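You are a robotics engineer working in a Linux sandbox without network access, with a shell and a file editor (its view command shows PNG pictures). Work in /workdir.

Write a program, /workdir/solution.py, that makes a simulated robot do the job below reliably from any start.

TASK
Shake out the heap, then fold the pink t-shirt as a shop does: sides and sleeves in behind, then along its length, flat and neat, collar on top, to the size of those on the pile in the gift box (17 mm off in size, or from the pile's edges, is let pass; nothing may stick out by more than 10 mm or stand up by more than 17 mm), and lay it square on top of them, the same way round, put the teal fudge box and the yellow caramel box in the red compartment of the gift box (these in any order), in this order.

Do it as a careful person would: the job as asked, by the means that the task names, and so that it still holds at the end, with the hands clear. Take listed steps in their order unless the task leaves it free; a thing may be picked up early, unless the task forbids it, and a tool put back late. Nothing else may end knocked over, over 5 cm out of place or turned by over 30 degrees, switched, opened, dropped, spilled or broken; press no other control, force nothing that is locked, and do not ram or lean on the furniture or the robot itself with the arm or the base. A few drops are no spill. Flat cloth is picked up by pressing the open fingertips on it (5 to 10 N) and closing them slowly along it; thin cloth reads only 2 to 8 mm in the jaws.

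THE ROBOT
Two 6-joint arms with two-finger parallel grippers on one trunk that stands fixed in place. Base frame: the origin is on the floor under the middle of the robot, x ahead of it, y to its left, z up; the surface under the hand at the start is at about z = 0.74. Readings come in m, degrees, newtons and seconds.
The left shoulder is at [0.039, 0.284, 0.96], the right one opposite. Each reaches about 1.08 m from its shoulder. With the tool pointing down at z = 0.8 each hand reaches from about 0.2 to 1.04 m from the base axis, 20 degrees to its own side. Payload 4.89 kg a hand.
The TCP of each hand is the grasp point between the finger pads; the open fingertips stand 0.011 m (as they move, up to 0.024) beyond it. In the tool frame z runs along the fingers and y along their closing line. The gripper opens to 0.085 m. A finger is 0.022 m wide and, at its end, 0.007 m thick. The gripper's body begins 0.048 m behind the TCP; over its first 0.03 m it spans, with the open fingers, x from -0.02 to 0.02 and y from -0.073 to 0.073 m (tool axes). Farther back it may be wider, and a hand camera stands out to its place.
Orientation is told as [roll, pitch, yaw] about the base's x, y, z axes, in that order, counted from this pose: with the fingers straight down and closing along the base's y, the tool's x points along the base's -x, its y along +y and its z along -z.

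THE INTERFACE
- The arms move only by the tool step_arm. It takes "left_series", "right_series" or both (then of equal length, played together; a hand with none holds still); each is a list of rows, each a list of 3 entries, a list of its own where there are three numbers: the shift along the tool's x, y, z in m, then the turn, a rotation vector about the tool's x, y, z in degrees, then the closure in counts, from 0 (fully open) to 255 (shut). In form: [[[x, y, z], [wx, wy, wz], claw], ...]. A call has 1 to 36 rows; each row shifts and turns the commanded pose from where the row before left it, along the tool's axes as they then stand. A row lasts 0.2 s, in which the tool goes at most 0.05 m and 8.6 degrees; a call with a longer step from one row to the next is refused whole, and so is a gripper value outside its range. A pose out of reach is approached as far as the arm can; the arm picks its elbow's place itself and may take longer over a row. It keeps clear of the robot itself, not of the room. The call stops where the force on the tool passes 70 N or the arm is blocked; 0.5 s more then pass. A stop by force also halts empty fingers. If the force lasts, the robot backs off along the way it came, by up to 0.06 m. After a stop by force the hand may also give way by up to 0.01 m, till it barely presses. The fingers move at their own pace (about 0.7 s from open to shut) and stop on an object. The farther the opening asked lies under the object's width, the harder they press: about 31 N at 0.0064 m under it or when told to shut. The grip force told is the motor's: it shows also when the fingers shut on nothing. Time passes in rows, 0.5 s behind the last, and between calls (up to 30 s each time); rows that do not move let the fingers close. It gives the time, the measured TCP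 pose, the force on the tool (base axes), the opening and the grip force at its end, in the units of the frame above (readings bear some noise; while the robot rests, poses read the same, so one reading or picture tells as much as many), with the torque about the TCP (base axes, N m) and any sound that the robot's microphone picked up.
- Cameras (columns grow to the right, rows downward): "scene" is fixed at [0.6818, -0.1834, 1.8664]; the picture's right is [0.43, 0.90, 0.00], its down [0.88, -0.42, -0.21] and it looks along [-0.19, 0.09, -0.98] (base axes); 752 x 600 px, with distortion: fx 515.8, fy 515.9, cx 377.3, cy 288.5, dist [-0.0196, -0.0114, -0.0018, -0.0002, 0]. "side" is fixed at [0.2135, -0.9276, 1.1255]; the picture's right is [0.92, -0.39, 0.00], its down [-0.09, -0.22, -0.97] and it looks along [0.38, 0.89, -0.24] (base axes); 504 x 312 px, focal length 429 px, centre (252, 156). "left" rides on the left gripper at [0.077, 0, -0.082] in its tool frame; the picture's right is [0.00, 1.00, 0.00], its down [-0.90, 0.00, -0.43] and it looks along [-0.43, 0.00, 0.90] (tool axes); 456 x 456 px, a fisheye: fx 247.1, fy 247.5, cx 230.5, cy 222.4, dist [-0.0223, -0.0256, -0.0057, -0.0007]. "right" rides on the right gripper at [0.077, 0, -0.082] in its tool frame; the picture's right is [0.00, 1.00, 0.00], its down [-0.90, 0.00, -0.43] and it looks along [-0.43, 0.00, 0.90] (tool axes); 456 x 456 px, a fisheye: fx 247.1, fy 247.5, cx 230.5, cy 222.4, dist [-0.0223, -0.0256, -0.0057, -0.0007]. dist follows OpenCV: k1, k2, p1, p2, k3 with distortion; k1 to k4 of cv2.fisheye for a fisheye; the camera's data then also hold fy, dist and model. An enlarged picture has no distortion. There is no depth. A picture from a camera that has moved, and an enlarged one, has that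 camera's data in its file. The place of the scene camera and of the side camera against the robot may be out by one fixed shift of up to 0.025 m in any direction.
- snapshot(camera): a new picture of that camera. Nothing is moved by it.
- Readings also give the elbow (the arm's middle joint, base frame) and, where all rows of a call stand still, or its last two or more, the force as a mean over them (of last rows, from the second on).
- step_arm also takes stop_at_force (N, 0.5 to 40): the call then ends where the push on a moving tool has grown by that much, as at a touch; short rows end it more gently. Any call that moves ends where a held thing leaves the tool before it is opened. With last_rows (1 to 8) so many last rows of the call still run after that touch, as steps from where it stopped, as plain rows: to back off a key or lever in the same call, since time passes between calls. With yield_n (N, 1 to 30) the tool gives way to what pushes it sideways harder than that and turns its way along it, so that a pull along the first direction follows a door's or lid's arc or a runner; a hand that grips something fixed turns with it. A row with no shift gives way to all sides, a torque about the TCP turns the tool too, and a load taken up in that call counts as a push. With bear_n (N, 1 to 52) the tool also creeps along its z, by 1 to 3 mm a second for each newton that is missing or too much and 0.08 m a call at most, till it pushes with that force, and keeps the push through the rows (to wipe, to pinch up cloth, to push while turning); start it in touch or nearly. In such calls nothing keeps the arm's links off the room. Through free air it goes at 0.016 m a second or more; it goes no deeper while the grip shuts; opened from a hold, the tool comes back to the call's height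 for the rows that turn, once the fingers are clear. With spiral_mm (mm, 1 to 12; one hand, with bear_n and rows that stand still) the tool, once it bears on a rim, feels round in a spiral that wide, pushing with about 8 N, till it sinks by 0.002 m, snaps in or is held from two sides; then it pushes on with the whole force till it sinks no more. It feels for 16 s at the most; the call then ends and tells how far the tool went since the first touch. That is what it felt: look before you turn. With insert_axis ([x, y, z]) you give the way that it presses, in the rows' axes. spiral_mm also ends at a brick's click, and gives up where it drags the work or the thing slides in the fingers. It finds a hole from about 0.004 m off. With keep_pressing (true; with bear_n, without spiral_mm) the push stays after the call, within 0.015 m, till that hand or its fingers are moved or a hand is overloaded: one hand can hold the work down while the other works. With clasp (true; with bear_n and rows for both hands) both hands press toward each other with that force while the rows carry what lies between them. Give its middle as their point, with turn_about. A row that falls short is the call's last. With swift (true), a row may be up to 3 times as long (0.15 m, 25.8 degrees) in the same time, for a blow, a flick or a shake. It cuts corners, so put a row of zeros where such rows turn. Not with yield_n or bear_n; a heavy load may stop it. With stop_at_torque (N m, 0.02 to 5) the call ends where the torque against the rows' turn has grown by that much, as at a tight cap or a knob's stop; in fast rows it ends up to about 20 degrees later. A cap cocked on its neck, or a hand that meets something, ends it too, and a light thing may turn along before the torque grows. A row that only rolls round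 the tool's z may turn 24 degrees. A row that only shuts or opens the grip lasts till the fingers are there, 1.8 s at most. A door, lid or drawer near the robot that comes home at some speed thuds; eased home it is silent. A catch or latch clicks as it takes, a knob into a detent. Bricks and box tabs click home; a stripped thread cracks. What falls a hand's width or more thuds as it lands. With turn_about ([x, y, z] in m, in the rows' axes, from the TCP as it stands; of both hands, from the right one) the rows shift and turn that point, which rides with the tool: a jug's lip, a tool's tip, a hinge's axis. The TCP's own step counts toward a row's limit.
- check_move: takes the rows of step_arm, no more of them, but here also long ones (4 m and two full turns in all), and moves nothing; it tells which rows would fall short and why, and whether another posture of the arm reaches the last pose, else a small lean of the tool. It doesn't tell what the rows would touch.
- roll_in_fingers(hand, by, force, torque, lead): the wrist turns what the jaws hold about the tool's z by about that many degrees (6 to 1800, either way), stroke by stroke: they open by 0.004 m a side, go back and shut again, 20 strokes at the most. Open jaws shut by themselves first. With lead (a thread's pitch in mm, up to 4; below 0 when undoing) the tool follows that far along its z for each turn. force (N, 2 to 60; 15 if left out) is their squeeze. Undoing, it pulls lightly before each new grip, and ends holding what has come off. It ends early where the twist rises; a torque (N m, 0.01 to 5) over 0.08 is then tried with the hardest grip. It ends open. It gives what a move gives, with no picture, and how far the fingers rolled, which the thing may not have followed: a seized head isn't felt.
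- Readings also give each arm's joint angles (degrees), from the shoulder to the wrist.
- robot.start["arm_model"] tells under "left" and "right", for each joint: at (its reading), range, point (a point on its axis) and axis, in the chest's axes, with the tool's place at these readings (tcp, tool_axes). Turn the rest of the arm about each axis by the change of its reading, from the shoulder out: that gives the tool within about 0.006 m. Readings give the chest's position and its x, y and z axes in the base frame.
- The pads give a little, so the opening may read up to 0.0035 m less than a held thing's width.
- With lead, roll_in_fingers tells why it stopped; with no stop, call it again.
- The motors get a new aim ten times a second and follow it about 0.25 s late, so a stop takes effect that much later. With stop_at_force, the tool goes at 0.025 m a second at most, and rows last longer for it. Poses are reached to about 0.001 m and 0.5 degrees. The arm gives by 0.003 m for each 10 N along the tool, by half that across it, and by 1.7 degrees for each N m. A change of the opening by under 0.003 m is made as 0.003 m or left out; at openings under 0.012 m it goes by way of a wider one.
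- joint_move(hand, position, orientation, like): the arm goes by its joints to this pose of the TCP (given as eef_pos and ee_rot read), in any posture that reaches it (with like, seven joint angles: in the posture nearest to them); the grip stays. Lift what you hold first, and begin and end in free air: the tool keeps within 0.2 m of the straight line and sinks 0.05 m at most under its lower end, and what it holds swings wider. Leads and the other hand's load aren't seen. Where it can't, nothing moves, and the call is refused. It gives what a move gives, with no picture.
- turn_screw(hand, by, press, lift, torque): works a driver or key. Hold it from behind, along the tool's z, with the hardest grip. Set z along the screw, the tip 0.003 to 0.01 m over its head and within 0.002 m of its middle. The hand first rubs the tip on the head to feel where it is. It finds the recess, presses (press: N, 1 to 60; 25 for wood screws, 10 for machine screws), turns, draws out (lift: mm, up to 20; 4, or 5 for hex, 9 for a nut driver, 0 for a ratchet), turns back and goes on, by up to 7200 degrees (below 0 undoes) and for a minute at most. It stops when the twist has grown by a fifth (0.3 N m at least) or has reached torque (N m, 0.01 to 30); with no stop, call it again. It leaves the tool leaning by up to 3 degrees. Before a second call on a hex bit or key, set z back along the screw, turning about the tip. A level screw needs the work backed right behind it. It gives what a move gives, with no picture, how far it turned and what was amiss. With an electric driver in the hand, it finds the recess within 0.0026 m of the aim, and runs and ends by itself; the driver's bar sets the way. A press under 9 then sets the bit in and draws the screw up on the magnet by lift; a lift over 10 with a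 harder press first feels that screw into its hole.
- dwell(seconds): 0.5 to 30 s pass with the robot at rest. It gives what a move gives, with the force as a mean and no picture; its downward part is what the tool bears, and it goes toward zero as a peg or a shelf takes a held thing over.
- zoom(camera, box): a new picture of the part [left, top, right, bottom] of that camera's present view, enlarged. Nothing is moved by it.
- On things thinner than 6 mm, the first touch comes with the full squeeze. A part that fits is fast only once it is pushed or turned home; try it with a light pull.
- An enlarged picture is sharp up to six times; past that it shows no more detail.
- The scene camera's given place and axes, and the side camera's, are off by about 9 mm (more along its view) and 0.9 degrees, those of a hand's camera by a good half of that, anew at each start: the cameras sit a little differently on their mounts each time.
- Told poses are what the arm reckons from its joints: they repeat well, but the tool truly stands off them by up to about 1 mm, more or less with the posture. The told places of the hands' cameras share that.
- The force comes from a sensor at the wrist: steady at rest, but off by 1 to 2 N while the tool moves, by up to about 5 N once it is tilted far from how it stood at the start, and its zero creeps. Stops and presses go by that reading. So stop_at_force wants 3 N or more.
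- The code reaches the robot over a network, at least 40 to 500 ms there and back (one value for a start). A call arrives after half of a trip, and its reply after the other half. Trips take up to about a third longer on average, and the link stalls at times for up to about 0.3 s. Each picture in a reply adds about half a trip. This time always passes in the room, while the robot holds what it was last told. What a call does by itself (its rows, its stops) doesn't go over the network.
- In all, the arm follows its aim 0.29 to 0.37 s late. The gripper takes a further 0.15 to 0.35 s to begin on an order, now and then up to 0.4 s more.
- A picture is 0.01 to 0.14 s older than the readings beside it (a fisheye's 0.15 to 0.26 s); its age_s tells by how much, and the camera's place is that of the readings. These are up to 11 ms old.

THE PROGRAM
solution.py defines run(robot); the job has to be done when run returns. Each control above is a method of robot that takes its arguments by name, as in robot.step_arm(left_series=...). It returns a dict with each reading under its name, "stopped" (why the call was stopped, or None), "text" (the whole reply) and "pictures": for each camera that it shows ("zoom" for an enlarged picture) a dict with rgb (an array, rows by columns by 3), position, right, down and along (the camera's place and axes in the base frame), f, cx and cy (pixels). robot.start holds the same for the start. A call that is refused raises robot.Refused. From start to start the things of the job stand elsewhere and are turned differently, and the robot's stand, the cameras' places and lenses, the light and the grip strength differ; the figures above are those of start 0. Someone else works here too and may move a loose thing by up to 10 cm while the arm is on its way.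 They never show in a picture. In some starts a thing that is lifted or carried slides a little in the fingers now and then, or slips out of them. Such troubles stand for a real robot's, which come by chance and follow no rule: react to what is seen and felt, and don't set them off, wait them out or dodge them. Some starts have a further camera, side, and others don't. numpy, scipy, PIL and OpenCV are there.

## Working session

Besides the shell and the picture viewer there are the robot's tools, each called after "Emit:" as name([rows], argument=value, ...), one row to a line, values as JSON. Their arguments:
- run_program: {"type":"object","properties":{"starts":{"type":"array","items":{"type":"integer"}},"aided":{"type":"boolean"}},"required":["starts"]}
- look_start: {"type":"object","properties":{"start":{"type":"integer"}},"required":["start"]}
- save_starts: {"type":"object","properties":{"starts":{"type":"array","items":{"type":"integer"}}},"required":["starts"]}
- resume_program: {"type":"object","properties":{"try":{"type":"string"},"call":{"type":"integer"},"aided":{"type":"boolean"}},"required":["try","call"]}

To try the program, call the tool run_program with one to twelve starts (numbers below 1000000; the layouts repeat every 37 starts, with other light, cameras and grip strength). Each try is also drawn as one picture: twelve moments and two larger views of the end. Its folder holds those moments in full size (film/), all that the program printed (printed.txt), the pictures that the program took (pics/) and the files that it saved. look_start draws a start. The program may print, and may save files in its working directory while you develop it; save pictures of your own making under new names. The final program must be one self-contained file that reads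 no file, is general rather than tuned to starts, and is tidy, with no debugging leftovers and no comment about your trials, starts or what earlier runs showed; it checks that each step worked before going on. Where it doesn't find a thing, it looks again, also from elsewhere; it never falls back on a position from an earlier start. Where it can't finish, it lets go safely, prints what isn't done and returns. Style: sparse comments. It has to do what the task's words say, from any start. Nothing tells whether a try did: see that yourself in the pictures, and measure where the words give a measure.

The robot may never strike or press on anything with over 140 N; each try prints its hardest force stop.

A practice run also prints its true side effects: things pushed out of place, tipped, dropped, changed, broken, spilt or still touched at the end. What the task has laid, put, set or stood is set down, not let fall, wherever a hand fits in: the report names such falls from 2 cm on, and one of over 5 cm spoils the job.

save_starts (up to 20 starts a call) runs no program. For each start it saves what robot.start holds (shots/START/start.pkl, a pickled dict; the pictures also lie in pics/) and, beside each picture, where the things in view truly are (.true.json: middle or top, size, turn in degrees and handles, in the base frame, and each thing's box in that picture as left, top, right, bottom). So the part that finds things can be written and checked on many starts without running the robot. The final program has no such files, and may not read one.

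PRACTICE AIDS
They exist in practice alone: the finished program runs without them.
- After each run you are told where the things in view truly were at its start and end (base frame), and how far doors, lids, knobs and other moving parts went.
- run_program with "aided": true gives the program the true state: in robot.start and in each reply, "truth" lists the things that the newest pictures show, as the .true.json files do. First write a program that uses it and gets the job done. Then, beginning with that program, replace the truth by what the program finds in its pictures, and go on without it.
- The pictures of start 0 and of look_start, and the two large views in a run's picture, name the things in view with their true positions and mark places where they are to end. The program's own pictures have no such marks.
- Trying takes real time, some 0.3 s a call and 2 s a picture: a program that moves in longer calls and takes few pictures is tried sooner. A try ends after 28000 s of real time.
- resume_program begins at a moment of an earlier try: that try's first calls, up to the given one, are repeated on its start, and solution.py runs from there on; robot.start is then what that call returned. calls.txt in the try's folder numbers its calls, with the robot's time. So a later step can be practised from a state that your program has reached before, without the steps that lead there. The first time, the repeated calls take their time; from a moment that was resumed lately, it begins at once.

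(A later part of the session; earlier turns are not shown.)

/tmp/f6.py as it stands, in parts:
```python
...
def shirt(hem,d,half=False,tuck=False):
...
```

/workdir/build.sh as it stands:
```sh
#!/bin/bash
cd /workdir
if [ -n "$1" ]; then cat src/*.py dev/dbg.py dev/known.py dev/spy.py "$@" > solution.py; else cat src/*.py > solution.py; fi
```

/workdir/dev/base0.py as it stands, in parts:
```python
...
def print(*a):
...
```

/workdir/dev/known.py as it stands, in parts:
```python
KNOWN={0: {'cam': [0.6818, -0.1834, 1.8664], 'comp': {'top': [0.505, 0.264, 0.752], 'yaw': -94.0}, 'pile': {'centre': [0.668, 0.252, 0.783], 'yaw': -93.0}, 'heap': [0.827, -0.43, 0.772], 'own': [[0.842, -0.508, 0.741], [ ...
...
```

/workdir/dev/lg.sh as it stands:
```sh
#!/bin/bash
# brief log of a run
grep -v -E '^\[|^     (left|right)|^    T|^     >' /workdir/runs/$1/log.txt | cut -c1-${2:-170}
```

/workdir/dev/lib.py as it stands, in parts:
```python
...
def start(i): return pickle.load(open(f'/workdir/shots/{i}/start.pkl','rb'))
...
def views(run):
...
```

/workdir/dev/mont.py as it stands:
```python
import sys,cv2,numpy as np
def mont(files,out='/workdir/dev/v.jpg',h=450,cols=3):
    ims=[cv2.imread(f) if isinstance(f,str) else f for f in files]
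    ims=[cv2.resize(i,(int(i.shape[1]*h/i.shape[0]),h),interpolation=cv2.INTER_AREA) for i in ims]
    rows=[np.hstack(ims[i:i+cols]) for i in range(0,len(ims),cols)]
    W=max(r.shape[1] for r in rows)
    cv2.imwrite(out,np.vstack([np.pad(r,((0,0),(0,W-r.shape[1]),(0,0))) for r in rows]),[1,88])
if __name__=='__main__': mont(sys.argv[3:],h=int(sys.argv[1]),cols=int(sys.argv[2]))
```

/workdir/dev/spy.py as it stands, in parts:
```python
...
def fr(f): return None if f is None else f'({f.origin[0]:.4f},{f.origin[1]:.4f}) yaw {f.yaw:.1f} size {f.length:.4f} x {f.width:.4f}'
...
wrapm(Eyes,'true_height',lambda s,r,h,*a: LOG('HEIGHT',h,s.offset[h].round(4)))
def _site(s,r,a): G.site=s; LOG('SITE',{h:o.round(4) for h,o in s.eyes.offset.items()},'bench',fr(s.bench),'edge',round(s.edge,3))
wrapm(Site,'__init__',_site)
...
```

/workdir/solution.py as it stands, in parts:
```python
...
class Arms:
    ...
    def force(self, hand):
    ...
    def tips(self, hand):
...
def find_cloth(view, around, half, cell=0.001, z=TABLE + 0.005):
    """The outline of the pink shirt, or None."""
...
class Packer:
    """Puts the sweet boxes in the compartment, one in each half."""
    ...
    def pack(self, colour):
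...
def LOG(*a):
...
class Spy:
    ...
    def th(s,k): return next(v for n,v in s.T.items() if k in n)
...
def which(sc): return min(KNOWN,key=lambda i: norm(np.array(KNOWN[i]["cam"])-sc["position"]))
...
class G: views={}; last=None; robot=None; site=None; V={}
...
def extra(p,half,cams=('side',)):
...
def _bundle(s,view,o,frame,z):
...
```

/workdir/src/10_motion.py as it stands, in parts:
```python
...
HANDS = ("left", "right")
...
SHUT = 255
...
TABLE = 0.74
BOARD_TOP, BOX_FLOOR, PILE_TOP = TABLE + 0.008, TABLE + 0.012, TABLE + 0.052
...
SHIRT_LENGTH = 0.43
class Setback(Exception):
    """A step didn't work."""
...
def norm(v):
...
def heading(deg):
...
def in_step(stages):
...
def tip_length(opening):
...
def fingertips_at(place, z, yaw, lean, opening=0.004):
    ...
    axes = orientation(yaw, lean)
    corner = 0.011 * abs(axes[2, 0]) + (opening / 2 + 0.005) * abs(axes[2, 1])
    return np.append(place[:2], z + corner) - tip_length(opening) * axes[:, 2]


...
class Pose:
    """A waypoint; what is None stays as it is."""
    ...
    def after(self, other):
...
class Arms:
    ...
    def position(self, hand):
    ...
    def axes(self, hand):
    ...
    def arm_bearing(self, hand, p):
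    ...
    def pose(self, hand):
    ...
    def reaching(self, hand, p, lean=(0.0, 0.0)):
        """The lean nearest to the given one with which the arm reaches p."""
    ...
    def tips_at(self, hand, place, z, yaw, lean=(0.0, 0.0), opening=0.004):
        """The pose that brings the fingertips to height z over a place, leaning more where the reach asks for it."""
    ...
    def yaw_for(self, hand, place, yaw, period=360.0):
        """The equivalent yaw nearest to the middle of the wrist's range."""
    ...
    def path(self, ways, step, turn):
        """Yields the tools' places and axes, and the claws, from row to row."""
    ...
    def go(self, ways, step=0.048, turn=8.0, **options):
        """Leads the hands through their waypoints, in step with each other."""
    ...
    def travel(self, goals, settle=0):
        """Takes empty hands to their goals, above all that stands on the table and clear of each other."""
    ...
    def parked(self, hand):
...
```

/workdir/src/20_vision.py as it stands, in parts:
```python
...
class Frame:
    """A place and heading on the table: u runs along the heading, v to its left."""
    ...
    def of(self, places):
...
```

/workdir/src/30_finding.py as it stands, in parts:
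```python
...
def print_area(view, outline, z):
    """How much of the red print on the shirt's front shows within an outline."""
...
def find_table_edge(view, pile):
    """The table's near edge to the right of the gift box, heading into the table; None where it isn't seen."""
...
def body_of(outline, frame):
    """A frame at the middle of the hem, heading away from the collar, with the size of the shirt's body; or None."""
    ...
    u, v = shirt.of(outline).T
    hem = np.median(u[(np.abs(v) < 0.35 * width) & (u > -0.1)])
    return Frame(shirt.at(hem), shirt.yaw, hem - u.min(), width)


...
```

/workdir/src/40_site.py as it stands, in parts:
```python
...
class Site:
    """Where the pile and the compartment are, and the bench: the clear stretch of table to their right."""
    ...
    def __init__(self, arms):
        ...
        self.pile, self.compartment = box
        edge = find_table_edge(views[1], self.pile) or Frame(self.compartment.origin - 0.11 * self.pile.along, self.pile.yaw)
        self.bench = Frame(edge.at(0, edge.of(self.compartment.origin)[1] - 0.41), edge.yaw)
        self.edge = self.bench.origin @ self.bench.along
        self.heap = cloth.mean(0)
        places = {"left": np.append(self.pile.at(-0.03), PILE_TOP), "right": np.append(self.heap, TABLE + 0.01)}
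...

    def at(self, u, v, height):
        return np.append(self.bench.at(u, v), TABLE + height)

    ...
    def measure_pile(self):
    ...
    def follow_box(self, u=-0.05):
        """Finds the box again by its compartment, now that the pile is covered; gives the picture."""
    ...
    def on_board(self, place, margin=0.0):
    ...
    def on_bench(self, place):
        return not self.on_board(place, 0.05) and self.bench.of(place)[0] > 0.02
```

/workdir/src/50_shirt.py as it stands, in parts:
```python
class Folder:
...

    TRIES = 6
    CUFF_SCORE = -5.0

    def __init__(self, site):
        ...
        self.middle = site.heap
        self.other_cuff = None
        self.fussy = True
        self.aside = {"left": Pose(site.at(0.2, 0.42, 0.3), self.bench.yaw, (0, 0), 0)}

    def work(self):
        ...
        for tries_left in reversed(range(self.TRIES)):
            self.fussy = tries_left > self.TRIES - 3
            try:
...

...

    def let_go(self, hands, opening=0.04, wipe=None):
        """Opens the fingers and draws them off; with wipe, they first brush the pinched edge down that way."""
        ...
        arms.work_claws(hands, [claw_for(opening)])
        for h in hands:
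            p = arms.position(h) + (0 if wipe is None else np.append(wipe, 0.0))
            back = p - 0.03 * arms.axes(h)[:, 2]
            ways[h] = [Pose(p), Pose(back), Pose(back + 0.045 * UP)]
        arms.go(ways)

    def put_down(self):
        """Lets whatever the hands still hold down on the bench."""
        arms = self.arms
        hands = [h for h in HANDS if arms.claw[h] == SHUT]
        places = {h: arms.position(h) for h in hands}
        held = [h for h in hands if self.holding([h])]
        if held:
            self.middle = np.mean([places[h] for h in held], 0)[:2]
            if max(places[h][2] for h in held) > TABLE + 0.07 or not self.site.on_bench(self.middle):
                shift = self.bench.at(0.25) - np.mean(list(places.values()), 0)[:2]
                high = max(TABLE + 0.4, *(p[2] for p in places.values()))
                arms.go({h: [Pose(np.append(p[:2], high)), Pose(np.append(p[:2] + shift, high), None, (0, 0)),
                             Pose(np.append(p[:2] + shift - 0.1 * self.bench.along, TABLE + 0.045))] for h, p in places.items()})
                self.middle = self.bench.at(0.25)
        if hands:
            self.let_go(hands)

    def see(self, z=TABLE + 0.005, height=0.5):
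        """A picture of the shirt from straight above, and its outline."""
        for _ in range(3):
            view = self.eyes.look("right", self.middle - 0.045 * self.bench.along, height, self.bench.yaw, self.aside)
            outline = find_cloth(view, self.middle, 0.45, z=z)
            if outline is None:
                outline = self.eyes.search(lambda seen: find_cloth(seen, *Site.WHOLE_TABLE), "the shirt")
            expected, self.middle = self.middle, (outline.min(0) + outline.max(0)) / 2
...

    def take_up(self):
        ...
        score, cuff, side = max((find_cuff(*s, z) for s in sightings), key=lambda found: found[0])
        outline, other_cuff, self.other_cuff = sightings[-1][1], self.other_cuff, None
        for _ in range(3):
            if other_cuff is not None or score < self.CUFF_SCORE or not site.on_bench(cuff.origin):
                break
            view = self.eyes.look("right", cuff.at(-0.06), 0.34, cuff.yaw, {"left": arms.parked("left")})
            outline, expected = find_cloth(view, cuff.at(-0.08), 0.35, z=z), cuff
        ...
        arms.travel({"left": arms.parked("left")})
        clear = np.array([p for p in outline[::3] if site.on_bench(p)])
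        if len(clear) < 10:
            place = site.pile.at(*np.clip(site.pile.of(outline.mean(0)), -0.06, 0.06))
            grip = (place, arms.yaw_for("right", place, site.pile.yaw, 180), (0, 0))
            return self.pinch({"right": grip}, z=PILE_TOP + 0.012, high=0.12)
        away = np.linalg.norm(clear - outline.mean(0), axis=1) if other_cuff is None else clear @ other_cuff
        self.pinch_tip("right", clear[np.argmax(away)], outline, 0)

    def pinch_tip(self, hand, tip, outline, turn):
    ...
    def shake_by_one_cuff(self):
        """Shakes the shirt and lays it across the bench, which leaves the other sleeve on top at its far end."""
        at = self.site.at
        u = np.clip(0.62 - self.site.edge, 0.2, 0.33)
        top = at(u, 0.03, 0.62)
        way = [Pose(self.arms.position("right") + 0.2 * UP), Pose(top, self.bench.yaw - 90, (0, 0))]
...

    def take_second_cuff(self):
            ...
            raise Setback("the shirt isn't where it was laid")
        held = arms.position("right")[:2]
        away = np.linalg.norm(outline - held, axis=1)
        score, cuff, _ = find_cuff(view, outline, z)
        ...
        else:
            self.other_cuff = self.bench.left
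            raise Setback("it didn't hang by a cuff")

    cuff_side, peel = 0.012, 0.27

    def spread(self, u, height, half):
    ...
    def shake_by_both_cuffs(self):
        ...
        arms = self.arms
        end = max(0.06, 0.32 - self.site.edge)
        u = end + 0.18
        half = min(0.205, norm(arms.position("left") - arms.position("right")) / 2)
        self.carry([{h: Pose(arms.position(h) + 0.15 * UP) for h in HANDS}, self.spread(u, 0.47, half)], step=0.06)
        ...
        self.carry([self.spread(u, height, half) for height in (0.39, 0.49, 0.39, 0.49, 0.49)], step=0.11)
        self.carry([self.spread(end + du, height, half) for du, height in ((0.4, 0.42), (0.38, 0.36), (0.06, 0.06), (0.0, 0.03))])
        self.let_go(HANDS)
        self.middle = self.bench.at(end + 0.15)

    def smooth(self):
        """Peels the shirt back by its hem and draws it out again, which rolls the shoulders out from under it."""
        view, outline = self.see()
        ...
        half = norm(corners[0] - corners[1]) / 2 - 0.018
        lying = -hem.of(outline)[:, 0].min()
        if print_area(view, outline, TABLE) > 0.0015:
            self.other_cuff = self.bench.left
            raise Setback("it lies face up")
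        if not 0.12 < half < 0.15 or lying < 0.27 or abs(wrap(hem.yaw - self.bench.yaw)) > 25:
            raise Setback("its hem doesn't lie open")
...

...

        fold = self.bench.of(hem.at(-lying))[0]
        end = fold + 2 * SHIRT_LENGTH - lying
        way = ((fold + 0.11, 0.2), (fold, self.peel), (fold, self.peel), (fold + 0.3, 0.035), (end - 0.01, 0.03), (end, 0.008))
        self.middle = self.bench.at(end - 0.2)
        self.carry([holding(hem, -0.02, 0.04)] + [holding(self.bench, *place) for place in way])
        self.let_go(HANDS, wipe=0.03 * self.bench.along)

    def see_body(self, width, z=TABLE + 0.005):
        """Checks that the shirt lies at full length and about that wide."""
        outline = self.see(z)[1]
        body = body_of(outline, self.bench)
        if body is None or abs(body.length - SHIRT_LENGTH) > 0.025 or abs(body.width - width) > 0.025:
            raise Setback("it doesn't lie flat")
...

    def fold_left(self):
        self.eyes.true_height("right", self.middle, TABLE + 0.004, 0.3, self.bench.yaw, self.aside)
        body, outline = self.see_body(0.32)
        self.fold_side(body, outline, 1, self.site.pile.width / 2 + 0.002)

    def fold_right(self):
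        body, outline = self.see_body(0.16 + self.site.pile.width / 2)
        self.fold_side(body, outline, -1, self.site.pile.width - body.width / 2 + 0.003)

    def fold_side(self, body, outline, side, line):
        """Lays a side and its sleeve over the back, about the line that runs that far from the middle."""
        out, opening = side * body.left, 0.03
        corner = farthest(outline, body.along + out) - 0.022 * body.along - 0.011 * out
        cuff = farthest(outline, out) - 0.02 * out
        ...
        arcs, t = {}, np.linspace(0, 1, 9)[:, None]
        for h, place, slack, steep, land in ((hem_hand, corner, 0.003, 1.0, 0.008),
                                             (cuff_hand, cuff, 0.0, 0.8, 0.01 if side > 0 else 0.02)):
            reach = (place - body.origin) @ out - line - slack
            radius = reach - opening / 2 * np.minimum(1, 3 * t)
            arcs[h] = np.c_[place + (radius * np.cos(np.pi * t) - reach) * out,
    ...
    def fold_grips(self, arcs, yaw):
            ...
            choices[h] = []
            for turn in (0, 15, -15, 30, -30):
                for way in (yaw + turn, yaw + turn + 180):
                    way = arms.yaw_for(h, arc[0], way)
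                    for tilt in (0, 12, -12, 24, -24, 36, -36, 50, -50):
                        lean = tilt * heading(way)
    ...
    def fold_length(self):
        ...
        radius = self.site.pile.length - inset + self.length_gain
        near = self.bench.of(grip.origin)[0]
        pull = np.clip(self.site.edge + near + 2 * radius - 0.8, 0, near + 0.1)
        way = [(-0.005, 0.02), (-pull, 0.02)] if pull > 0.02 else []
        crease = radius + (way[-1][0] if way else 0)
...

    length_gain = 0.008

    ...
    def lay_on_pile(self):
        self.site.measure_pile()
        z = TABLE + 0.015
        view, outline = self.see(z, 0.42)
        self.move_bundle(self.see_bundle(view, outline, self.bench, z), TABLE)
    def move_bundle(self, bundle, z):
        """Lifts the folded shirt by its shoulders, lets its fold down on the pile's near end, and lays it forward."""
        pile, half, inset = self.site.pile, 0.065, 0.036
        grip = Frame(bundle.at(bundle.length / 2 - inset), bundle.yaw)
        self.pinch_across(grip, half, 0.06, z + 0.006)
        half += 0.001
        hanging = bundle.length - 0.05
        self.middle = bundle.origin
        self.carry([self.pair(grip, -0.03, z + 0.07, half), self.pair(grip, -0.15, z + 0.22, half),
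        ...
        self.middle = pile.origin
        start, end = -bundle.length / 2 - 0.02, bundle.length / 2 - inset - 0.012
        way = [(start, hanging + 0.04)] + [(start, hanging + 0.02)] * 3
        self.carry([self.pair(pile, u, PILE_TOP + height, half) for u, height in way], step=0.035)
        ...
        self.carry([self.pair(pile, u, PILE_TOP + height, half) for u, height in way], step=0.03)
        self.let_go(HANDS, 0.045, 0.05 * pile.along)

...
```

View /workdir/dev/v.jpg

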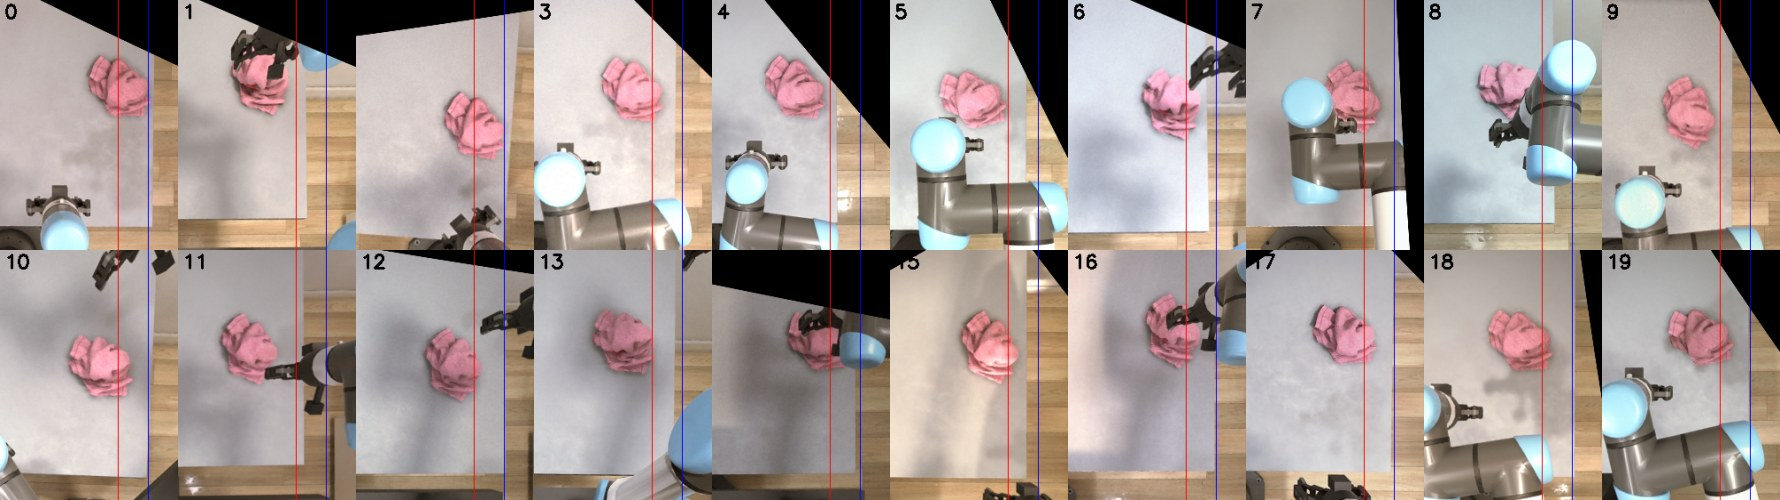

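```bash
cd /workdir && mkdir -p old/src_019 && cp src/* old/src_019/ && python - <<'E'
def sub(p,pairs):
    s=open(p).read()
    for a,b in pairs:
        assert s.count(a)==1,(p,a)
        s=s.replace(a,b)
    open(p,'w').write(s)
sub('src/40_site.py',[
('''        edge = find_table_edge(views[1], self.pile) or Frame(self.compartment.origin - 0.11 * self.pile.along, self.pile.yaw)
        self.bench = Frame(edge.at(0, edge.of(self.compartment.origin)[1] - 0.41), edge.yaw)
        self.edge = self.bench.origin @ self.bench.along
''','''        self.edge = find_table_edge(views[1], self.pile) or Frame(self.pile.at(-0.27), self.pile.yaw)
        self.bench = self.choose_bench()
'''),
('''    def at(self, u, v, height):
''','''    def choose_bench(self):
        """The frame, from collar to hem, in which the flat shirt fits beside the box and both arms reach it best."""
        edge, choices = self.edge, []
        shape = np.array([(u, side * v) for u, v in ((0, 0.09), (0.1, 0.25), (0.16, 0.22), (0.45, 0.17)) for side in (1, -1)])
        for turn in range(-50, 51, 5):
            u, v = Frame((0, 0), turn).at(shape[:, :1], shape[:, 1:]).T
            for depth in np.arange(0.012, 0.3, 0.01):
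                bench = Frame(edge.at(depth - u.min(), edge.of(self.compartment.origin)[1] - 0.155 - v.max()), edge.yaw + turn)
                reach = max(norm(bench.at(du, side * dv) - self.arms.base[h][:2])
                            for h, side in zip(HANDS, (1, -1)) for du, dv in ((0.42, 0.15), (0.11, -0.23)))
                near = max(0.0, 0.36 - bench.origin[0])
                if np.ptp(v) < 0.565:
                    choices.append((max(reach, 0.95) + 0.001 * abs(bench.yaw) + 0.1 * depth + 2 * near, bench))
        return min(choices, key=lambda choice: choice[0])[1]

    def at(self, u, v, height):
'''),
('''        return not self.on_board(place, 0.05) and self.bench.of(place)[0] > 0.02''',
 '''        return not self.on_board(place, 0.05) and self.edge.of(place)[0] > 0.02'''),
])
sub('src/10_motion.py',[
('''    corner = 0.011 * abs(axes[2, 0]) + (opening / 2 + 0.005) * abs(axes[2, 1])
    return np.append(place[:2], z + corner) - tip_length(opening) * axes[:, 2]''',
'''    corner = max(np.abs(axes[2]) @ (0.011, opening / 2 + 0.005, 0.0), np.abs(axes[2]) @ (0.02, 0.05 + opening / 4, -0.05))
    return np.append(place[:2], z + corner) - tip_length(opening) * axes[:, 2]'''),
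])
sub('src/50_shirt.py',[
('''    TRIES = 6
''','''    TRIES = 12
'''),
('''        self.other_cuff = None
        self.fussy = True
        self.aside = {"left": Pose(site.at(0.2, 0.42, 0.3), self.bench.yaw, (0, 0), 0)}
''','''        self.next_corner = None
        self.fussy = True
'''),
('self.fussy = tries_left > self.TRIES - 3','self.fussy = tries_left > 4'),
('''    def put_down(self):
        """Lets whatever the hands still hold down on the bench."""
        arms = self.arms
        hands = [h for h in HANDS if arms.claw[h] == SHUT]
        places = {h: arms.position(h) for h in hands}
        held = [h for h in hands if self.holding([h])]
        if held:
            self.middle = np.mean([places[h] for h in held], 0)[:2]
            if max(places[h][2] for h in held) > TABLE + 0.07 or not self.site.on_bench(self.middle):
                shift = self.bench.at(0.25) - np.mean(list(places.values()), 0)[:2]
                high = max(TABLE + 0.4, *(p[2] for p in places.values()))
                arms.go({h: [Pose(np.append(p[:2], high)), Pose(np.append(p[:2] + shift, high), None, (0, 0)),
                             Pose(np.append(p[:2] + shift - 0.1 * self.bench.along, TABLE + 0.045))] for h, p in places.items()})
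                self.middle = self.bench.at(0.25)
        if hands:
            self.let_go(hands)
''','''    def put_down(self):
        """Lays whatever the hands still hold out on the bench."""
        arms, at = self.arms, self.site.at
        hands = [h for h in HANDS if arms.claw[h] == SHUT]
        held = [h for h in hands if self.holding([h])]
        if any(arms.position(h)[2] > TABLE + 0.08 or not self.site.on_bench(arms.position(h)) for h in held):
            lifted = {h: Pose(np.append(arms.position(h)[:2], TABLE + 0.5)) for h in held}
            if len(held) == 2:
                half = norm(arms.position("left") - arms.position("right")) / 2
                arms.go(in_step([lifted] + [{h: Pose(at(u, side * half, height)) for h, side in zip(HANDS, (1, -1))}
                                            for u, height in ((0.35, 0.45), (0.1, 0.04))]))
            else:
                (hand, other), side = (HANDS, 1) if held == ["left"] else (HANDS[::-1], -1)
                arms.travel({other: arms.parked(other).after(Pose(claw=0))})
                arms.go({hand: [lifted[hand], Pose(at(0.22, -0.1 * side, 0.55), None, (0, 0)), Pose(at(0.22, 0.2 * side, 0.04))]})
                hands = held
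            self.middle, self.next_corner = self.bench.at(0.22), -self.bench.left
        if hands:
            self.let_go(hands)

    def left_aside(self):
        v = max(0.42, self.bench.of(self.middle)[1] + 0.35)
        return {"left": Pose(self.site.at(0.15, v, 0.3), self.bench.yaw, (0, 0), 0)}
'''),
('height, self.bench.yaw, self.aside)\n            outline','height, self.bench.yaw, self.left_aside())\n            outline'),
('''        outline, other_cuff, self.other_cuff = sightings[-1][1], self.other_cuff, None
        for _ in range(3):
            if other_cuff is not None or score < self.CUFF_SCORE or not site.on_bench(cuff.origin):
                break
''','''        outline, way = sightings[-1][1], self.next_corner
        for _ in range(3):
            if way is not None or score < 0 or not self.within_reach(cuff.origin):
                break
'''),
('''        clear = np.array([p for p in outline[::3] if site.on_bench(p)])
        if len(clear) < 10:
            place = site.pile.at(*np.clip(site.pile.of(outline.mean(0)), -0.06, 0.06))
            grip = (place, arms.yaw_for("right", place, site.pile.yaw, 180), (0, 0))
            return self.pinch({"right": grip}, z=PILE_TOP + 0.012, high=0.12)
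        away = np.linalg.norm(clear - outline.mean(0), axis=1) if other_cuff is None else clear @ other_cuff
        self.pinch_tip("right", clear[np.argmax(away)], outline, 0)
''','''        clear = np.array([p for p in outline[::3] if self.within_reach(p)])
        if len(clear) < 10:
            return self.take_from_box(outline)
        away = np.linalg.norm(clear - outline.mean(0), axis=1) if way is None else clear @ way
        self.pinch_tip("right", clear[np.argmax(away)], outline, 0)

    def within_reach(self, place):
        return self.site.on_bench(place) and norm(place - self.arms.base["right"][:2]) < 0.98

    def take_from_box(self, outline):
        pile = self.site.pile
        place = pile.at(*np.clip(pile.of(outline.mean(0)) - 0.06, -0.07, 0.07))
        yaw = self.arms.arm_bearing("right", place)
        self.pinch({"right": (place, yaw, (0, 0))}, z=PILE_TOP + 0.01, high=0.12)
'''),
('''        at = self.site.at
        u = np.clip(0.62 - self.site.edge, 0.2, 0.33)
''','''        at, u = self.site.at, 0.25
        self.next_corner = None
'''),
('''        held = arms.position("right")[:2]
''','''        held, self.next_corner = arms.position("right")[:2], self.bench.left
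'''),
('''            self.other_cuff = self.bench.left
            raise Setback("it didn't hang by a cuff")

    cuff_side, peel = 0.012, 0.27
''','''            raise Setback("it didn't hang by a corner")

    cuff_side, peel = 0.012, 0.28
    tent = ((0.0, 0.16), (0.03, 0.09), (0.125, 0.025))
'''),
('''        end = max(0.06, 0.32 - self.site.edge)
        u = end + 0.18
''','''        u = 0.22
'''),
('''        self.carry([self.spread(end + du, height, half) for du, height in ((0.4, 0.42), (0.38, 0.36), (0.06, 0.06), (0.0, 0.03))])
        self.let_go(HANDS)
        self.middle = self.bench.at(end + 0.15)
''','''        self.carry([self.spread(u, height, half) for u, height in ((0.4, 0.42), (0.38, 0.36), (0.12, 0.16), *self.tent)])
        self.let_go(HANDS)
        self.middle = self.bench.at(0.18)
'''),
('''        """Peels the shirt back by its hem and draws it out again, which rolls the shoulders out from under it."""''',
 '''        """Peels the shirt back by its hem and draws it out to its full length."""'''),
('''        lying = -hem.of(outline)[:, 0].min()
        if print_area(view, outline, TABLE) > 0.0015:
            self.other_cuff = self.bench.left
            raise Setback("it lies face up")
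        if not 0.12 < half < 0.15 or lying < 0.27 or abs''','''        if not 0.12 < half < 0.15 or abs'''),
('''        fold = self.bench.of(hem.at(-lying))[0]
        end = fold + 2 * SHIRT_LENGTH - lying
        way = ((fold + 0.11, 0.2), (fold, self.peel), (fold, self.peel), (fold + 0.3, 0.035), (end - 0.01, 0.03), (end, 0.008))
        self.middle = self.bench.at(end - 0.2)
''','''        way = ((0.2, 0.2), (0.12, self.peel), (0.12, self.peel), (0.39, 0.035), (0.425, 0.03), (0.435, 0.008))
        self.middle = self.bench.at(0.23)
'''),
('''        outline = self.see(z)[1]
        body = body_of(outline, self.bench)
        if body is None''','''        view, outline = self.see(z)
        face_up = print_area(view, outline, TABLE) > 0.0025
        self.next_corner = self.bench.left if face_up else -self.bench.left
        if face_up:
            raise Setback("it lies face up")
        body = body_of(outline, self.bench)
        if body is None'''),
('''0.3, self.bench.yaw, self.aside)
        body, outline = self.see_body(0.32)
        self.fold_side(body, outline, 1, self.site.pile.width / 2 + 0.002)
''','''0.3, self.bench.yaw, self.left_aside())
        self.fold_side(*self.see_body(0.32), 1)
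'''),
('''        body, outline = self.see_body(0.16 + self.site.pile.width / 2)
        self.fold_side(body, outline, -1, self.site.pile.width - body.width / 2 + 0.003)

    def fold_side(self, body, outline, side, line):
        """Lays a side and its sleeve over the back, about the line that runs that far from the middle."""
        out, opening = side * body.left, 0.03
''','''        self.fold_side(*self.see_body(0.16 + self.site.pile.width / 2), -1)

    taper = (-0.005, 0.013)

    def fold_side(self, body, outline, side):
        """Lays a side and its sleeve over the back, a little farther at the hem, so that the chest will cover it."""
        out, opening = side * body.left, 0.03
        u, v = body.of(outline).T
'''),
('''        for h, place, slack, steep, land in ((hem_hand, corner, 0.003, 1.0, 0.008),
                                             (cuff_hand, cuff, 0.0, 0.8, 0.01 if side > 0 else 0.02)):
            reach = (place - body.origin) @ out - line - slack
''','''        for h, place, extra, steep, land in ((hem_hand, corner, self.taper[0], 1.0, 0.008),
                                             (cuff_hand, cuff, self.taper[1], 0.8, 0.01 if side > 0 else 0.02)):
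            width, level = self.site.pile.width + extra, np.clip(body.of(place)[0], -0.3, -0.05)
            line = width / 2 if side > 0 else width - v[np.abs(u - level) < 0.02].max()
            reach = (place - body.origin) @ out - line
'''),
('''            for turn in (0, 15, -15, 30, -30):''','''            for turn in (0, 15, -15, 30, -30, 45, -45):'''),
('''(0, 12, -12, 24, -24, 36, -36, 50, -50)''','''(0, 12, -12, 24, -24, 33, -33, 40, -40)'''),
('''        near = self.bench.of(grip.origin)[0]
        pull = np.clip(self.site.edge + near + 2 * radius - 0.8, 0, near + 0.1)
''','''        pull = np.clip(1.3 * (norm(grip.at(2 * radius) - self.arms.base["left"][:2]) - 0.93), 0, 0.14)
'''),
('length_gain = 0.008','length_gain, inset = 0.002, 0.06'),
('''        self.site.measure_pile()
        z = TABLE + 0.015
''','''        self.site.measure_pile()
        z, self.next_corner = TABLE + 0.018, None
'''),
('''        pile, half, inset = self.site.pile, 0.065, 0.036
''','''        pile, half = self.site.pile, 0.065
        inset = max(self.inset, 2 * bundle.length + 0.035 - SHIRT_LENGTH)
        end = bundle.length / 2 - inset - 0.019
        while end > 0 and max(norm(pose.lean) for pose in self.pair(pile, end, PILE_TOP + 0.015, half).values()) > 52:
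            inset, end = inset + 0.005, end - 0.005
'''),
('''        hanging = bundle.length - 0.05
''','''        hanging = bundle.length - inset - 0.015
'''),
('''        start, end = -bundle.length / 2 - 0.02, bundle.length / 2 - inset - 0.012
''','''        start = -bundle.length / 2 - 0.02
'''),
('''        self.let_go(HANDS, 0.045, 0.05 * pile.along)''','''        self.let_go(HANDS, 0.045, inset * pile.along)'''),
('''        for h in hands:
            p = arms.position(h) + (0 if wipe is None else np.append(wipe, 0.0))
            back = p - 0.03 * arms.axes(h)[:, 2]
''','''        for h in hands:
            here = arms.pose(h)
            ends = [here.p + share * np.append(wipe, 0.0) for share in (1, 0.75, 0.5, 0.25)]
            p = next((end for end in ends if norm(arms.reaching(h, end, here.lean)) < 45), here.p)
            back = p - 0.03 * arms.axes(h)[:, 2]
'''),
('def let_go(self, hands, opening=0.04, wipe=None):','def let_go(self, hands, opening=0.04, wipe=(0.0, 0.0)):'),
])
sub('src/30_finding.py',[
('''    hem = np.median(u[(np.abs(v) < 0.35 * width) & (u > -0.1)])
    return Frame(shirt.at(hem), shirt.yaw, hem - u.min(), width)''','''    hem = u[(np.abs(v) < 0.35 * width) & (u > -0.1)]
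    return Frame(shirt.at(np.median(hem)), shirt.yaw, np.median(hem) - u.min(), width) if len(hem) else None'''),
])
sub('dev/spy.py',[("'edge',round(s.edge,3)","'edge',fr(s.edge)")])
E
python - <<'E'
import os; os.chdir('/workdir')
exec(open('dev/lib.py').read())
A=Arms.__new__(Arms); A.base={"left": np.array([0.06, 0.42, 0.96]), "right": np.array([0.06, -0.42, 0.96])}
for i in range(20):
    S=Site.__new__(Site); S.arms=A; K=KNOWN[i]; S.compartment=Frame(K['comp']['top'],K['comp']['yaw']+180); y=-41.4 if i in(2,10) else 0
    S.edge=Frame(S.compartment.origin-0.14*heading(y),y); b=S.choose_bench()
    print(i,b.origin.round(3),round(b.yaw),[round(norm(A.tips_at(h,b.at(u,s*v),0.744,0).lean)) for h,s in zip(HANDS,(1,-1)) for u,v in ((0.42,0.15),(0.11,-0.23))])
E
```

```text
0 [ 0.377 -0.141] 0 [0, 0, 0, 0]
1 [ 0.361 -0.131] 0 [0, 0, 0, 0]
2 [ 0.508 -0.158] -6 [23, 15, 0, 0]
3 [ 0.362 -0.164] 0 [0, 0, 0, 0]
4 [ 0.359 -0.25 ] -15 [16, 17, 0, 0]
5 [ 0.368 -0.145] 0 [0, 0, 0, 0]
6 [ 0.377 -0.204] 0 [0, 10, 0, 0]
7 [ 0.361 -0.078] 0 [0, 0, 0, 0]
8 [ 0.423 -0.176] -5 [4, 9, 0, 0]
9 [ 0.369 -0.15 ] 0 [0, 0, 0, 0]
10 [ 0.435 -0.116] -1 [0, 0, 0, 0]
11 [ 0.361 -0.152] 0 [0, 0, 0, 0]
12 [ 0.369 -0.203] -10 [3, 8, 0, 0]
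13 [ 0.361 -0.197] 0 [0, 7, 0, 0]
14 [ 0.363 -0.17 ] 0 [0, 1, 0, 0]
15 [ 0.573 -0.148] 0 [30, 26, 6, 0]
16 [ 0.369 -0.204] -10 [3, 8, 0, 0]
17 [ 0.42  -0.141] 0 [0, 1, 0, 0]
18 [ 0.362 -0.123] 0 [0, 0, 0, 0]
19 [ 0.365 -0.084] 0 [0, 0, 0, 0]
```

```bash
cd /workdir && sed -i 's/max(reach, 0.95) + 0.001/max(reach, 0.975) + 0.001/' src/40_site.py && sed -i 's/while end > 0 and/while end > -0.02 and/' src/50_shirt.py && cat > dev/end.py <<'E'

def report(tag):
    T=G.robot.th('pink'); P=G.robot.th('white'); F=Frame(P['centre'],P['yaw']+90)
    LOG('RESULT',tag,'top',T['top_z'],'corners',(1000*F.of(T['corners'])).round().astype(int).tolist(),'z',[c[2] for c in T['corners']],'hem',(1000*F.of(T['own_corners'][:2])).round().astype(int).tolist(),'neck',(1000*F.of(T['neck'])).round())
def shot(F):
    view=F.site.follow_box(); pile=F.site.pile; z=PILE_TOP+0.018
    o=find_cloth(view,pile.origin,0.3,z=z); _bundle(F,view,o,pile,z); u,v=pile.of(o).T
    LOG('EDGES',(1000*(np.array([u.max(),-u.min(),v.max(),-v.min()])-np.repeat([pile.length,pile.width],2)/2)).round())
    extra(np.append(pile.origin,0.8),0.2,('side',))
    if G.robot.T: report('')
def pat(F):
    pile=F.site.pile; A=F.arms; yaw=A.yaw_for('left',pile.origin,pile.yaw,180)
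    for v in (0.03,0,-0.03):
        at=lambda z: A.tips_at('left',pile.at(-0.095,v),PILE_TOP+z,yaw,(0,0),0.085).after(Pose(claw=0))
        A.travel({'left':at(0.06)}); A.go({'left':at(0.025)}); A.go({'left':at(0.0)},stop_at_force=10)
        LOG('PAT',(A.tips('left')[2]-PILE_TOP).round(4),A.force('left')); A.go({'left':at(0.06)})
def square_up(F):
    LOG('STEP square_up call',G.robot.n); shot(F)
    if G.V.get('pat'): pat(F); shot(F)
Folder.square_up=square_up
def main(robot):
    idx=which(robot.start['pictures']['scene']); G.V=V={**VAR.get('all',{}),**VAR.get(idx,{})}; LOG('VAR',idx,V)
    Folder.TRIES=1
    for k,x in V.items(): setattr(Folder,k,x)
    arms=Arms(robot); site=Site(arms); site.measure_pile(); F=Folder(site)
    F.work()
    if V.get('sweets'):
        P=Packer(site)
        for c in ('teal','yellow'): P.pack(c)
E
cat > dev/var.py <<'E'
VAR={9:dict(pat=1),14:dict(pat=1,sweets=1,inset=0.08)}
E
./build.sh dev/end.py dev/var.py; python -c "import ast;ast.parse(open('solution.py').read())"
```

```text
(no output)
```

Emit:
run_program(starts=[9,14], aided=true)

```text
start 9: the program ran to its end; ended at 97 s after 47 calls; force stops 0; side effects: none; picture: runs/020_start9/film.png
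truly, at the start (base frame, m): pink t-shirt middle [0.735, -0.347, 0.772], its own corners (two of the hem, then the upper outer ends) [[0.708, -0.422, 0.741], [0.729, -0.352, 0.741], [0.845, -0.339, 0.741], [0.642, -0.368, 0.741]], the middle of its top edge [0.788, -0.278, 0.745], 21% lying open; teal fudge box middle [0.382, 0.319, 0.76], turned -93.0 degrees; red compartment of the gift box top [0.457, 0.255, 0.752], turned -93.0 degrees; yellow caramel box middle [0.364, 0.178, 0.76], turned 16.0 degrees; folded white t-shirt middle [0.62, 0.245, 0.783], turned -93.0 degrees; folded red t-shirt middle [0.626, 0.243, 0.762], turned -93.0 degrees; brown gift box middle [0.593, 0.247, 0.762], turned -93.0 degrees; present board middle [0.561, 0.249, 0.744], turned -93.0 degrees
truly, at the end (base frame, m): pink t-shirt middle [0.622, -0.148, 0.748], its own corners (two of the hem, then the upper outer ends) [[0.821, 0.011, 0.742], [0.817, -0.302, 0.747], [0.515, -0.376, 0.749], [0.6, 0.037, 0.741]], the middle of its top edge [0.479, -0.149, 0.742], 77% lying open; teal fudge box middle [0.382, 0.319, 0.76], turned -93.0 degrees; red compartment of the gift box top [0.457, 0.255, 0.752], turned -93.0 degrees; yellow caramel box middle [0.364, 0.178, 0.76], turned 16.0 degrees; folded white t-shirt middle [0.62, 0.245, 0.783], turned -93.0 degrees; brown gift box middle [0.593, 0.247, 0.762], turned -93.0 degrees; folded red t-shirt middle [0.626, 0.243, 0.762], turned -93.0 degrees; present board middle [0.561, 0.249, 0.744], turned -93.0 degrees

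start 14: the program ran to its end; ended at 71 s after 35 calls; force stops 0; side effects: none; picture: runs/020_start14/film.png
truly, at the start (base frame, m): pink t-shirt middle [0.652, -0.422, 0.772], its own corners (two of the hem, then the upper outer ends) [[0.676, -0.498, 0.741], [0.65, -0.43, 0.741], [0.736, -0.35, 0.741], [0.591, -0.494, 0.741]], the middle of its top edge [0.654, -0.335, 0.745], 21% lying open; teal fudge box middle [0.265, 0.289, 0.76], turned -26.0 degrees; red compartment of the gift box top [0.351, 0.235, 0.752], turned -94.0 degrees; yellow caramel box middle [0.258, 0.193, 0.76], turned 6.0 degrees; folded white t-shirt middle [0.513, 0.222, 0.783], turned -94.0 degrees; folded red t-shirt middle [0.519, 0.219, 0.762], turned -94.0 degrees; brown gift box middle [0.487, 0.225, 0.762], turned -94.0 degrees; present board middle [0.454, 0.228, 0.744], turned -94.0 degrees
truly, at the end (base frame, m): pink t-shirt middle [0.469, -0.199, 0.747], its own corners (two of the hem, then the upper outer ends) [[0.496, 0.071, 0.743], [0.415, -0.158, 0.741], [0.487, -0.447, 0.75], [0.59, -0.069, 0.744]], the middle of its top edge [0.514, -0.322, 0.742], 47% lying open; teal fudge box middle [0.265, 0.289, 0.76], turned -26.0 degrees; red compartment of the gift box top [0.351, 0.235, 0.752], turned -94.0 degrees; yellow caramel box middle [0.258, 0.193, 0.76], turned 6.0 degrees; folded white t-shirt middle [0.514, 0.223, 0.783], turned -94.0 degrees; folded red t-shirt middle [0.52, 0.22, 0.762], turned -94.0 degrees; brown gift box middle [0.487, 0.226, 0.762], turned -94.0 degrees; present board middle [0.454, 0.228, 0.744], turned -94.0 degrees
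```

```bash
cd /workdir; for s in 9 14; do dev/lg.sh 020_start$s 130 | grep -E 'CUFF|SEEN|SETBACK|gap'; done; awk '/STEP shake_by_both/{f=1} /STEP fold_left/{exit} f' runs/020_start9/log.txt | grep -E '^    T|left' | cut -c1-140; python dev/held.py 020_start9 020_start14; python dev/mont.py 400 3 runs/020_start9/plan_0{27,35,47}.png runs/020_start14/plan_0{27,35}.png
```

```text
CUFF 1.0 (0.8498,-0.3124) yaw 26.6 size 0.0000 x 0.0000 -1.0
CUFF 1.3 (0.8488,-0.3104) yaw 26.6 size 0.0000 x 0.0000 -1.0
CUFF 1.6 (0.8458,-0.3102) yaw 29.1 size 0.0000 x 0.0000 -1.0
CUFF -3.2 (0.6758,-0.0249) yaw 54.5 size 0.0000 x 0.0000 1.0
SEEN [ 0.013 -0.257] [0.247 0.246] body (0.6103,-0.1667) yaw -7.0 size 0.2344 x 0.3756
SEEN [ 0.102 -0.235] [0.46  0.199] body (0.8214,-0.1494) yaw -0.2 size 0.3559 x 0.3206
SETBACK Setback it doesn't lie flat
CUFF 3.0 (0.7222,-0.3253) yaw 64.3 size 0.0000 x 0.0000 -1.0
CUFF 3.3 (0.7222,-0.3258) yaw 63.4 size 0.0000 x 0.0000 -1.0
CUFF 1.4 (0.7210,-0.3278) yaw 65.6 size 0.0000 x 0.0000 -1.0
CUFF -7.2 (0.4975,-0.1798) yaw -182.9 size 0.0000 x 0.0000 -1.0
SEEN [ 0.004 -0.281] [0.221 0.243] body (0.5546,-0.2648) yaw -22.8 size 0.2299 x 0.1064
SETBACK Setback its hem doesn't lie open
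     left [0.5854, 0.0552, 1.2089] [-0.1, 0.3, -90.8] [0.2, -0.4, -0.3] 0.0036 42.1
    T [[0.578, -0.005, 0.854], [0.577, -0.305, 0.865], [0.582, -0.358, 1.19], [0.585, 0.059, 1.193]] [0.516, -0.152, 1.071] 0.24 1.201
     left [0.5859, 0.0928, 1.2098] [-0.1, 0.2, -90.4] [0.5, -1.6, -0.5] 0.0036 42.8
    T [[0.589, -0.007, 0.886], [0.575, -0.299, 0.896], [0.582, -0.395, 1.191], [0.585, 0.097, 1.194]] [0.548, -0.152, 1.114] 0.16 1.202
     left [0.5867, 0.0858, 1.2302] [0.0, 0.1, -90.5] [0.2, -1.2, -0.9] 0.0036 43.0
    T [[0.588, -0.006, 0.902], [0.583, -0.306, 0.909], [0.583, -0.39, 1.211], [0.586, 0.09, 1.214]] [0.544, -0.153, 1.126] 0.17 1.223
     left [0.4928, 0.0869, 0.7673] [0.0, 0.0, -90.5] [-1.9, -1.2, 8.8] 0.0036 42.7
    T [[0.607, 0.001, 0.743], [0.601, -0.311, 0.746], [0.488, -0.387, 0.748], [0.492, 0.091, 0.751]] [0.401, -0.154, 0.764] 0.51 0.775
     left [0.4918, 0.0866, 0.768] [0.1, 0.1, -90.5] [-0.2, 0.1, 0.3] 0.0404 0.2
    T [[0.608, 0.002, 0.743], [0.601, -0.311, 0.746], [0.477, -0.39, 0.749], [0.477, 0.086, 0.758]] [0.396, -0.154, 0.757] 0.52 0.774
     left [0.4934, 0.0871, 0.8399] [0.1, 0.0, -90.5] [0.4, -0.2, -0.2] 0.0404 0.0
    T [[0.608, 0.002, 0.743], [0.601, -0.311, 0.746], [0.478, -0.389, 0.748], [0.477, 0.086, 0.758]] [0.395, -0.154, 0.757] 0.52 0.774
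     left [0.518, 0.2738, 1.0398] [0.1, -0.1, -0.6] [0.0, -0.2, -0.1] 0.0852 0.0
    T [[0.608, 0.002, 0.743], [0.601, -0.311, 0.746], [0.478, -0.389, 0.748], [0.477, 0.086, 0.758]] [0.395, -0.154, 0.757] 0.52 0.773
     left [0.5898, -0.0204, 0.8458] [0.1, -0.1, -91.4] [-0.2, -0.3, 0.3] 0.0396 0.1
     left [0.5912, -0.0196, 0.7652] [0.0, -0.2, -91.2] [0.0, -0.1, 1.5] 0.0396 0.0
    T [[0.607, 0.002, 0.743], [0.6, -0.312, 0.745], [0.478, -0.389, 0.748], [0.477, 0.086, 0.758]] [0.395, -0.154, 0.757] 0.52 0.773
     left [0.5917, -0.0199, 0.7663] [-0.1, -0.3, -91.2] [-1.3, -0.8, 6.3] 0.0032 42.4
    T [[0.594, 0.0, 0.746], [0.586, -0.311, 0.748], [0.489, -0.389, 0.747], [0.491, 0.085, 0.758]] [0.408, -0.153, 0.757] 0.48 0.773
     left [0.7999, -0.0103, 0.7707] [0.0, 0.2, -90.7] [-0.2, 0.1, 0.5] 0.0032 42.9
    T [[0.802, 0.01, 0.75], [0.798, -0.302, 0.753], [0.515, -0.376, 0.749], [0.6, 0.037, 0.741]] [0.479, -0.149, 0.742] 0.75 0.786
     left [0.8, -0.0103, 0.7706] [-0.1, 0.3, -90.7] [0.0, -0.2, 0.2] 0.04 0.0
    T [[0.819, 0.011, 0.746], [0.815, -0.302, 0.753], [0.515, -0.376, 0.749], [0.6, 0.037, 0.741]] [0.479, -0.149, 0.742] 0.77 0.785
     left [0.8303, -0.0106, 0.8454] [-0.1, 0.3, -90.7] [-0.2, 0.0, 0.4] 0.04 0.1
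    T [[0.821, 0.011, 0.742], [0.817, -0.302, 0.747], [0.515, -0.376, 0.749], [0.6, 0.037, 0.741]] [0.479, -0.149, 0.742] 0.77 0.785
020_start9 | 20R:cuff2(0.02) 27L:cuff3(0.02)
020_start14 | 20R:cuff2(0.03) 27L:hem0(0.02)
```

View /workdir/dev/v.jpg

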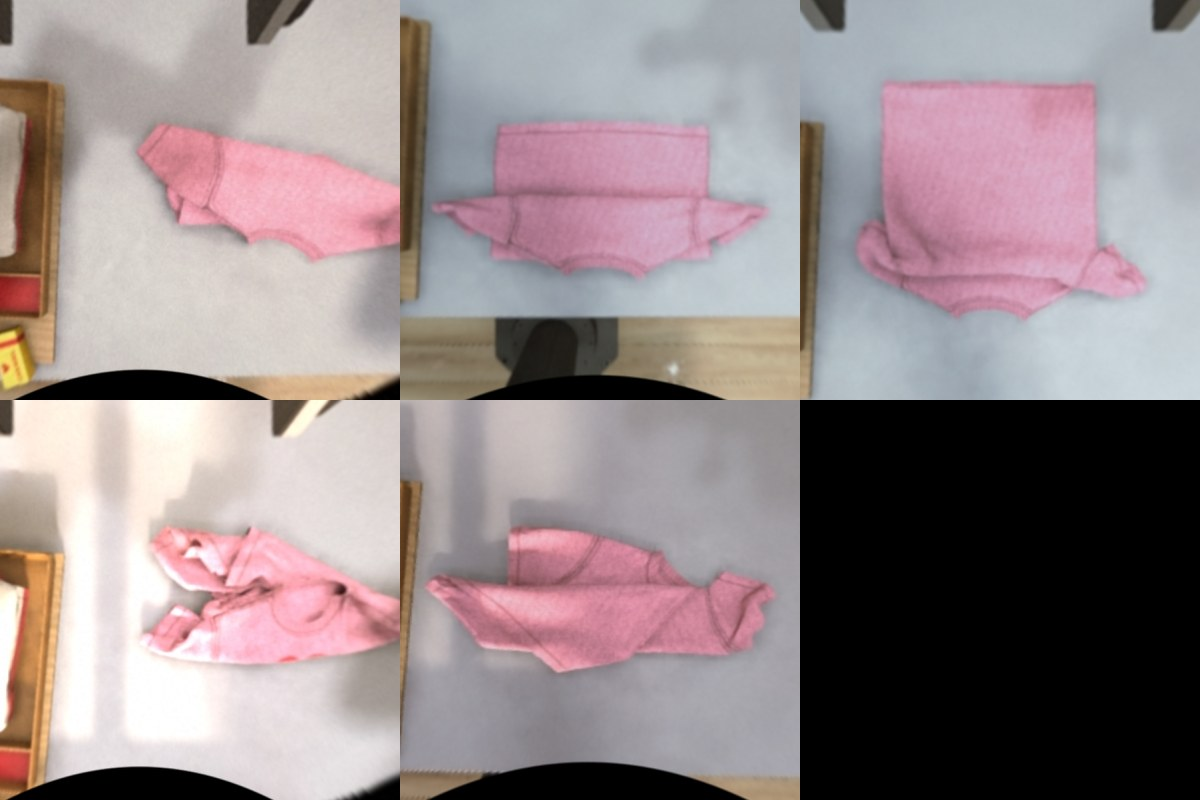

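```bash
cd /workdir && grep -n "hang" old/src_015/40_job.py | head; python - <<'E'
import glob,sys,cv2
sys.path.insert(0,'dev')
from mont import mont
ims=[]
for k in (1,2,3):
  for s in (1,7,18,9,11,19):
    f=sorted(glob.glob(f'runs/015_start{s}/plan_*.png'))[k]; im=cv2.imread(f); cv2.putText(im,f'{s}',(10,50),0,1.5,(0,0,0),3); ims.append(im)
mont(ims,h=300,cols=6)
E
```

```text
178:    hem_wipe, hang = 0.03, 0.43
182:        if self.hang:
184:            way = [(fold + 0.1, 0.2), (fold + 0.06, self.hang - 0.04), (near, self.hang), (near, self.hang), (near + 0.03, 0.37),
265:        hanging = grip.of(strip.at(strip.length / 2))[0] - opening / 2
267:        high = PILE_TOP + hangingTraceback (most recent call last):
  File "<stdin>", line 7, in <module>
IndexError: list index out of range
```

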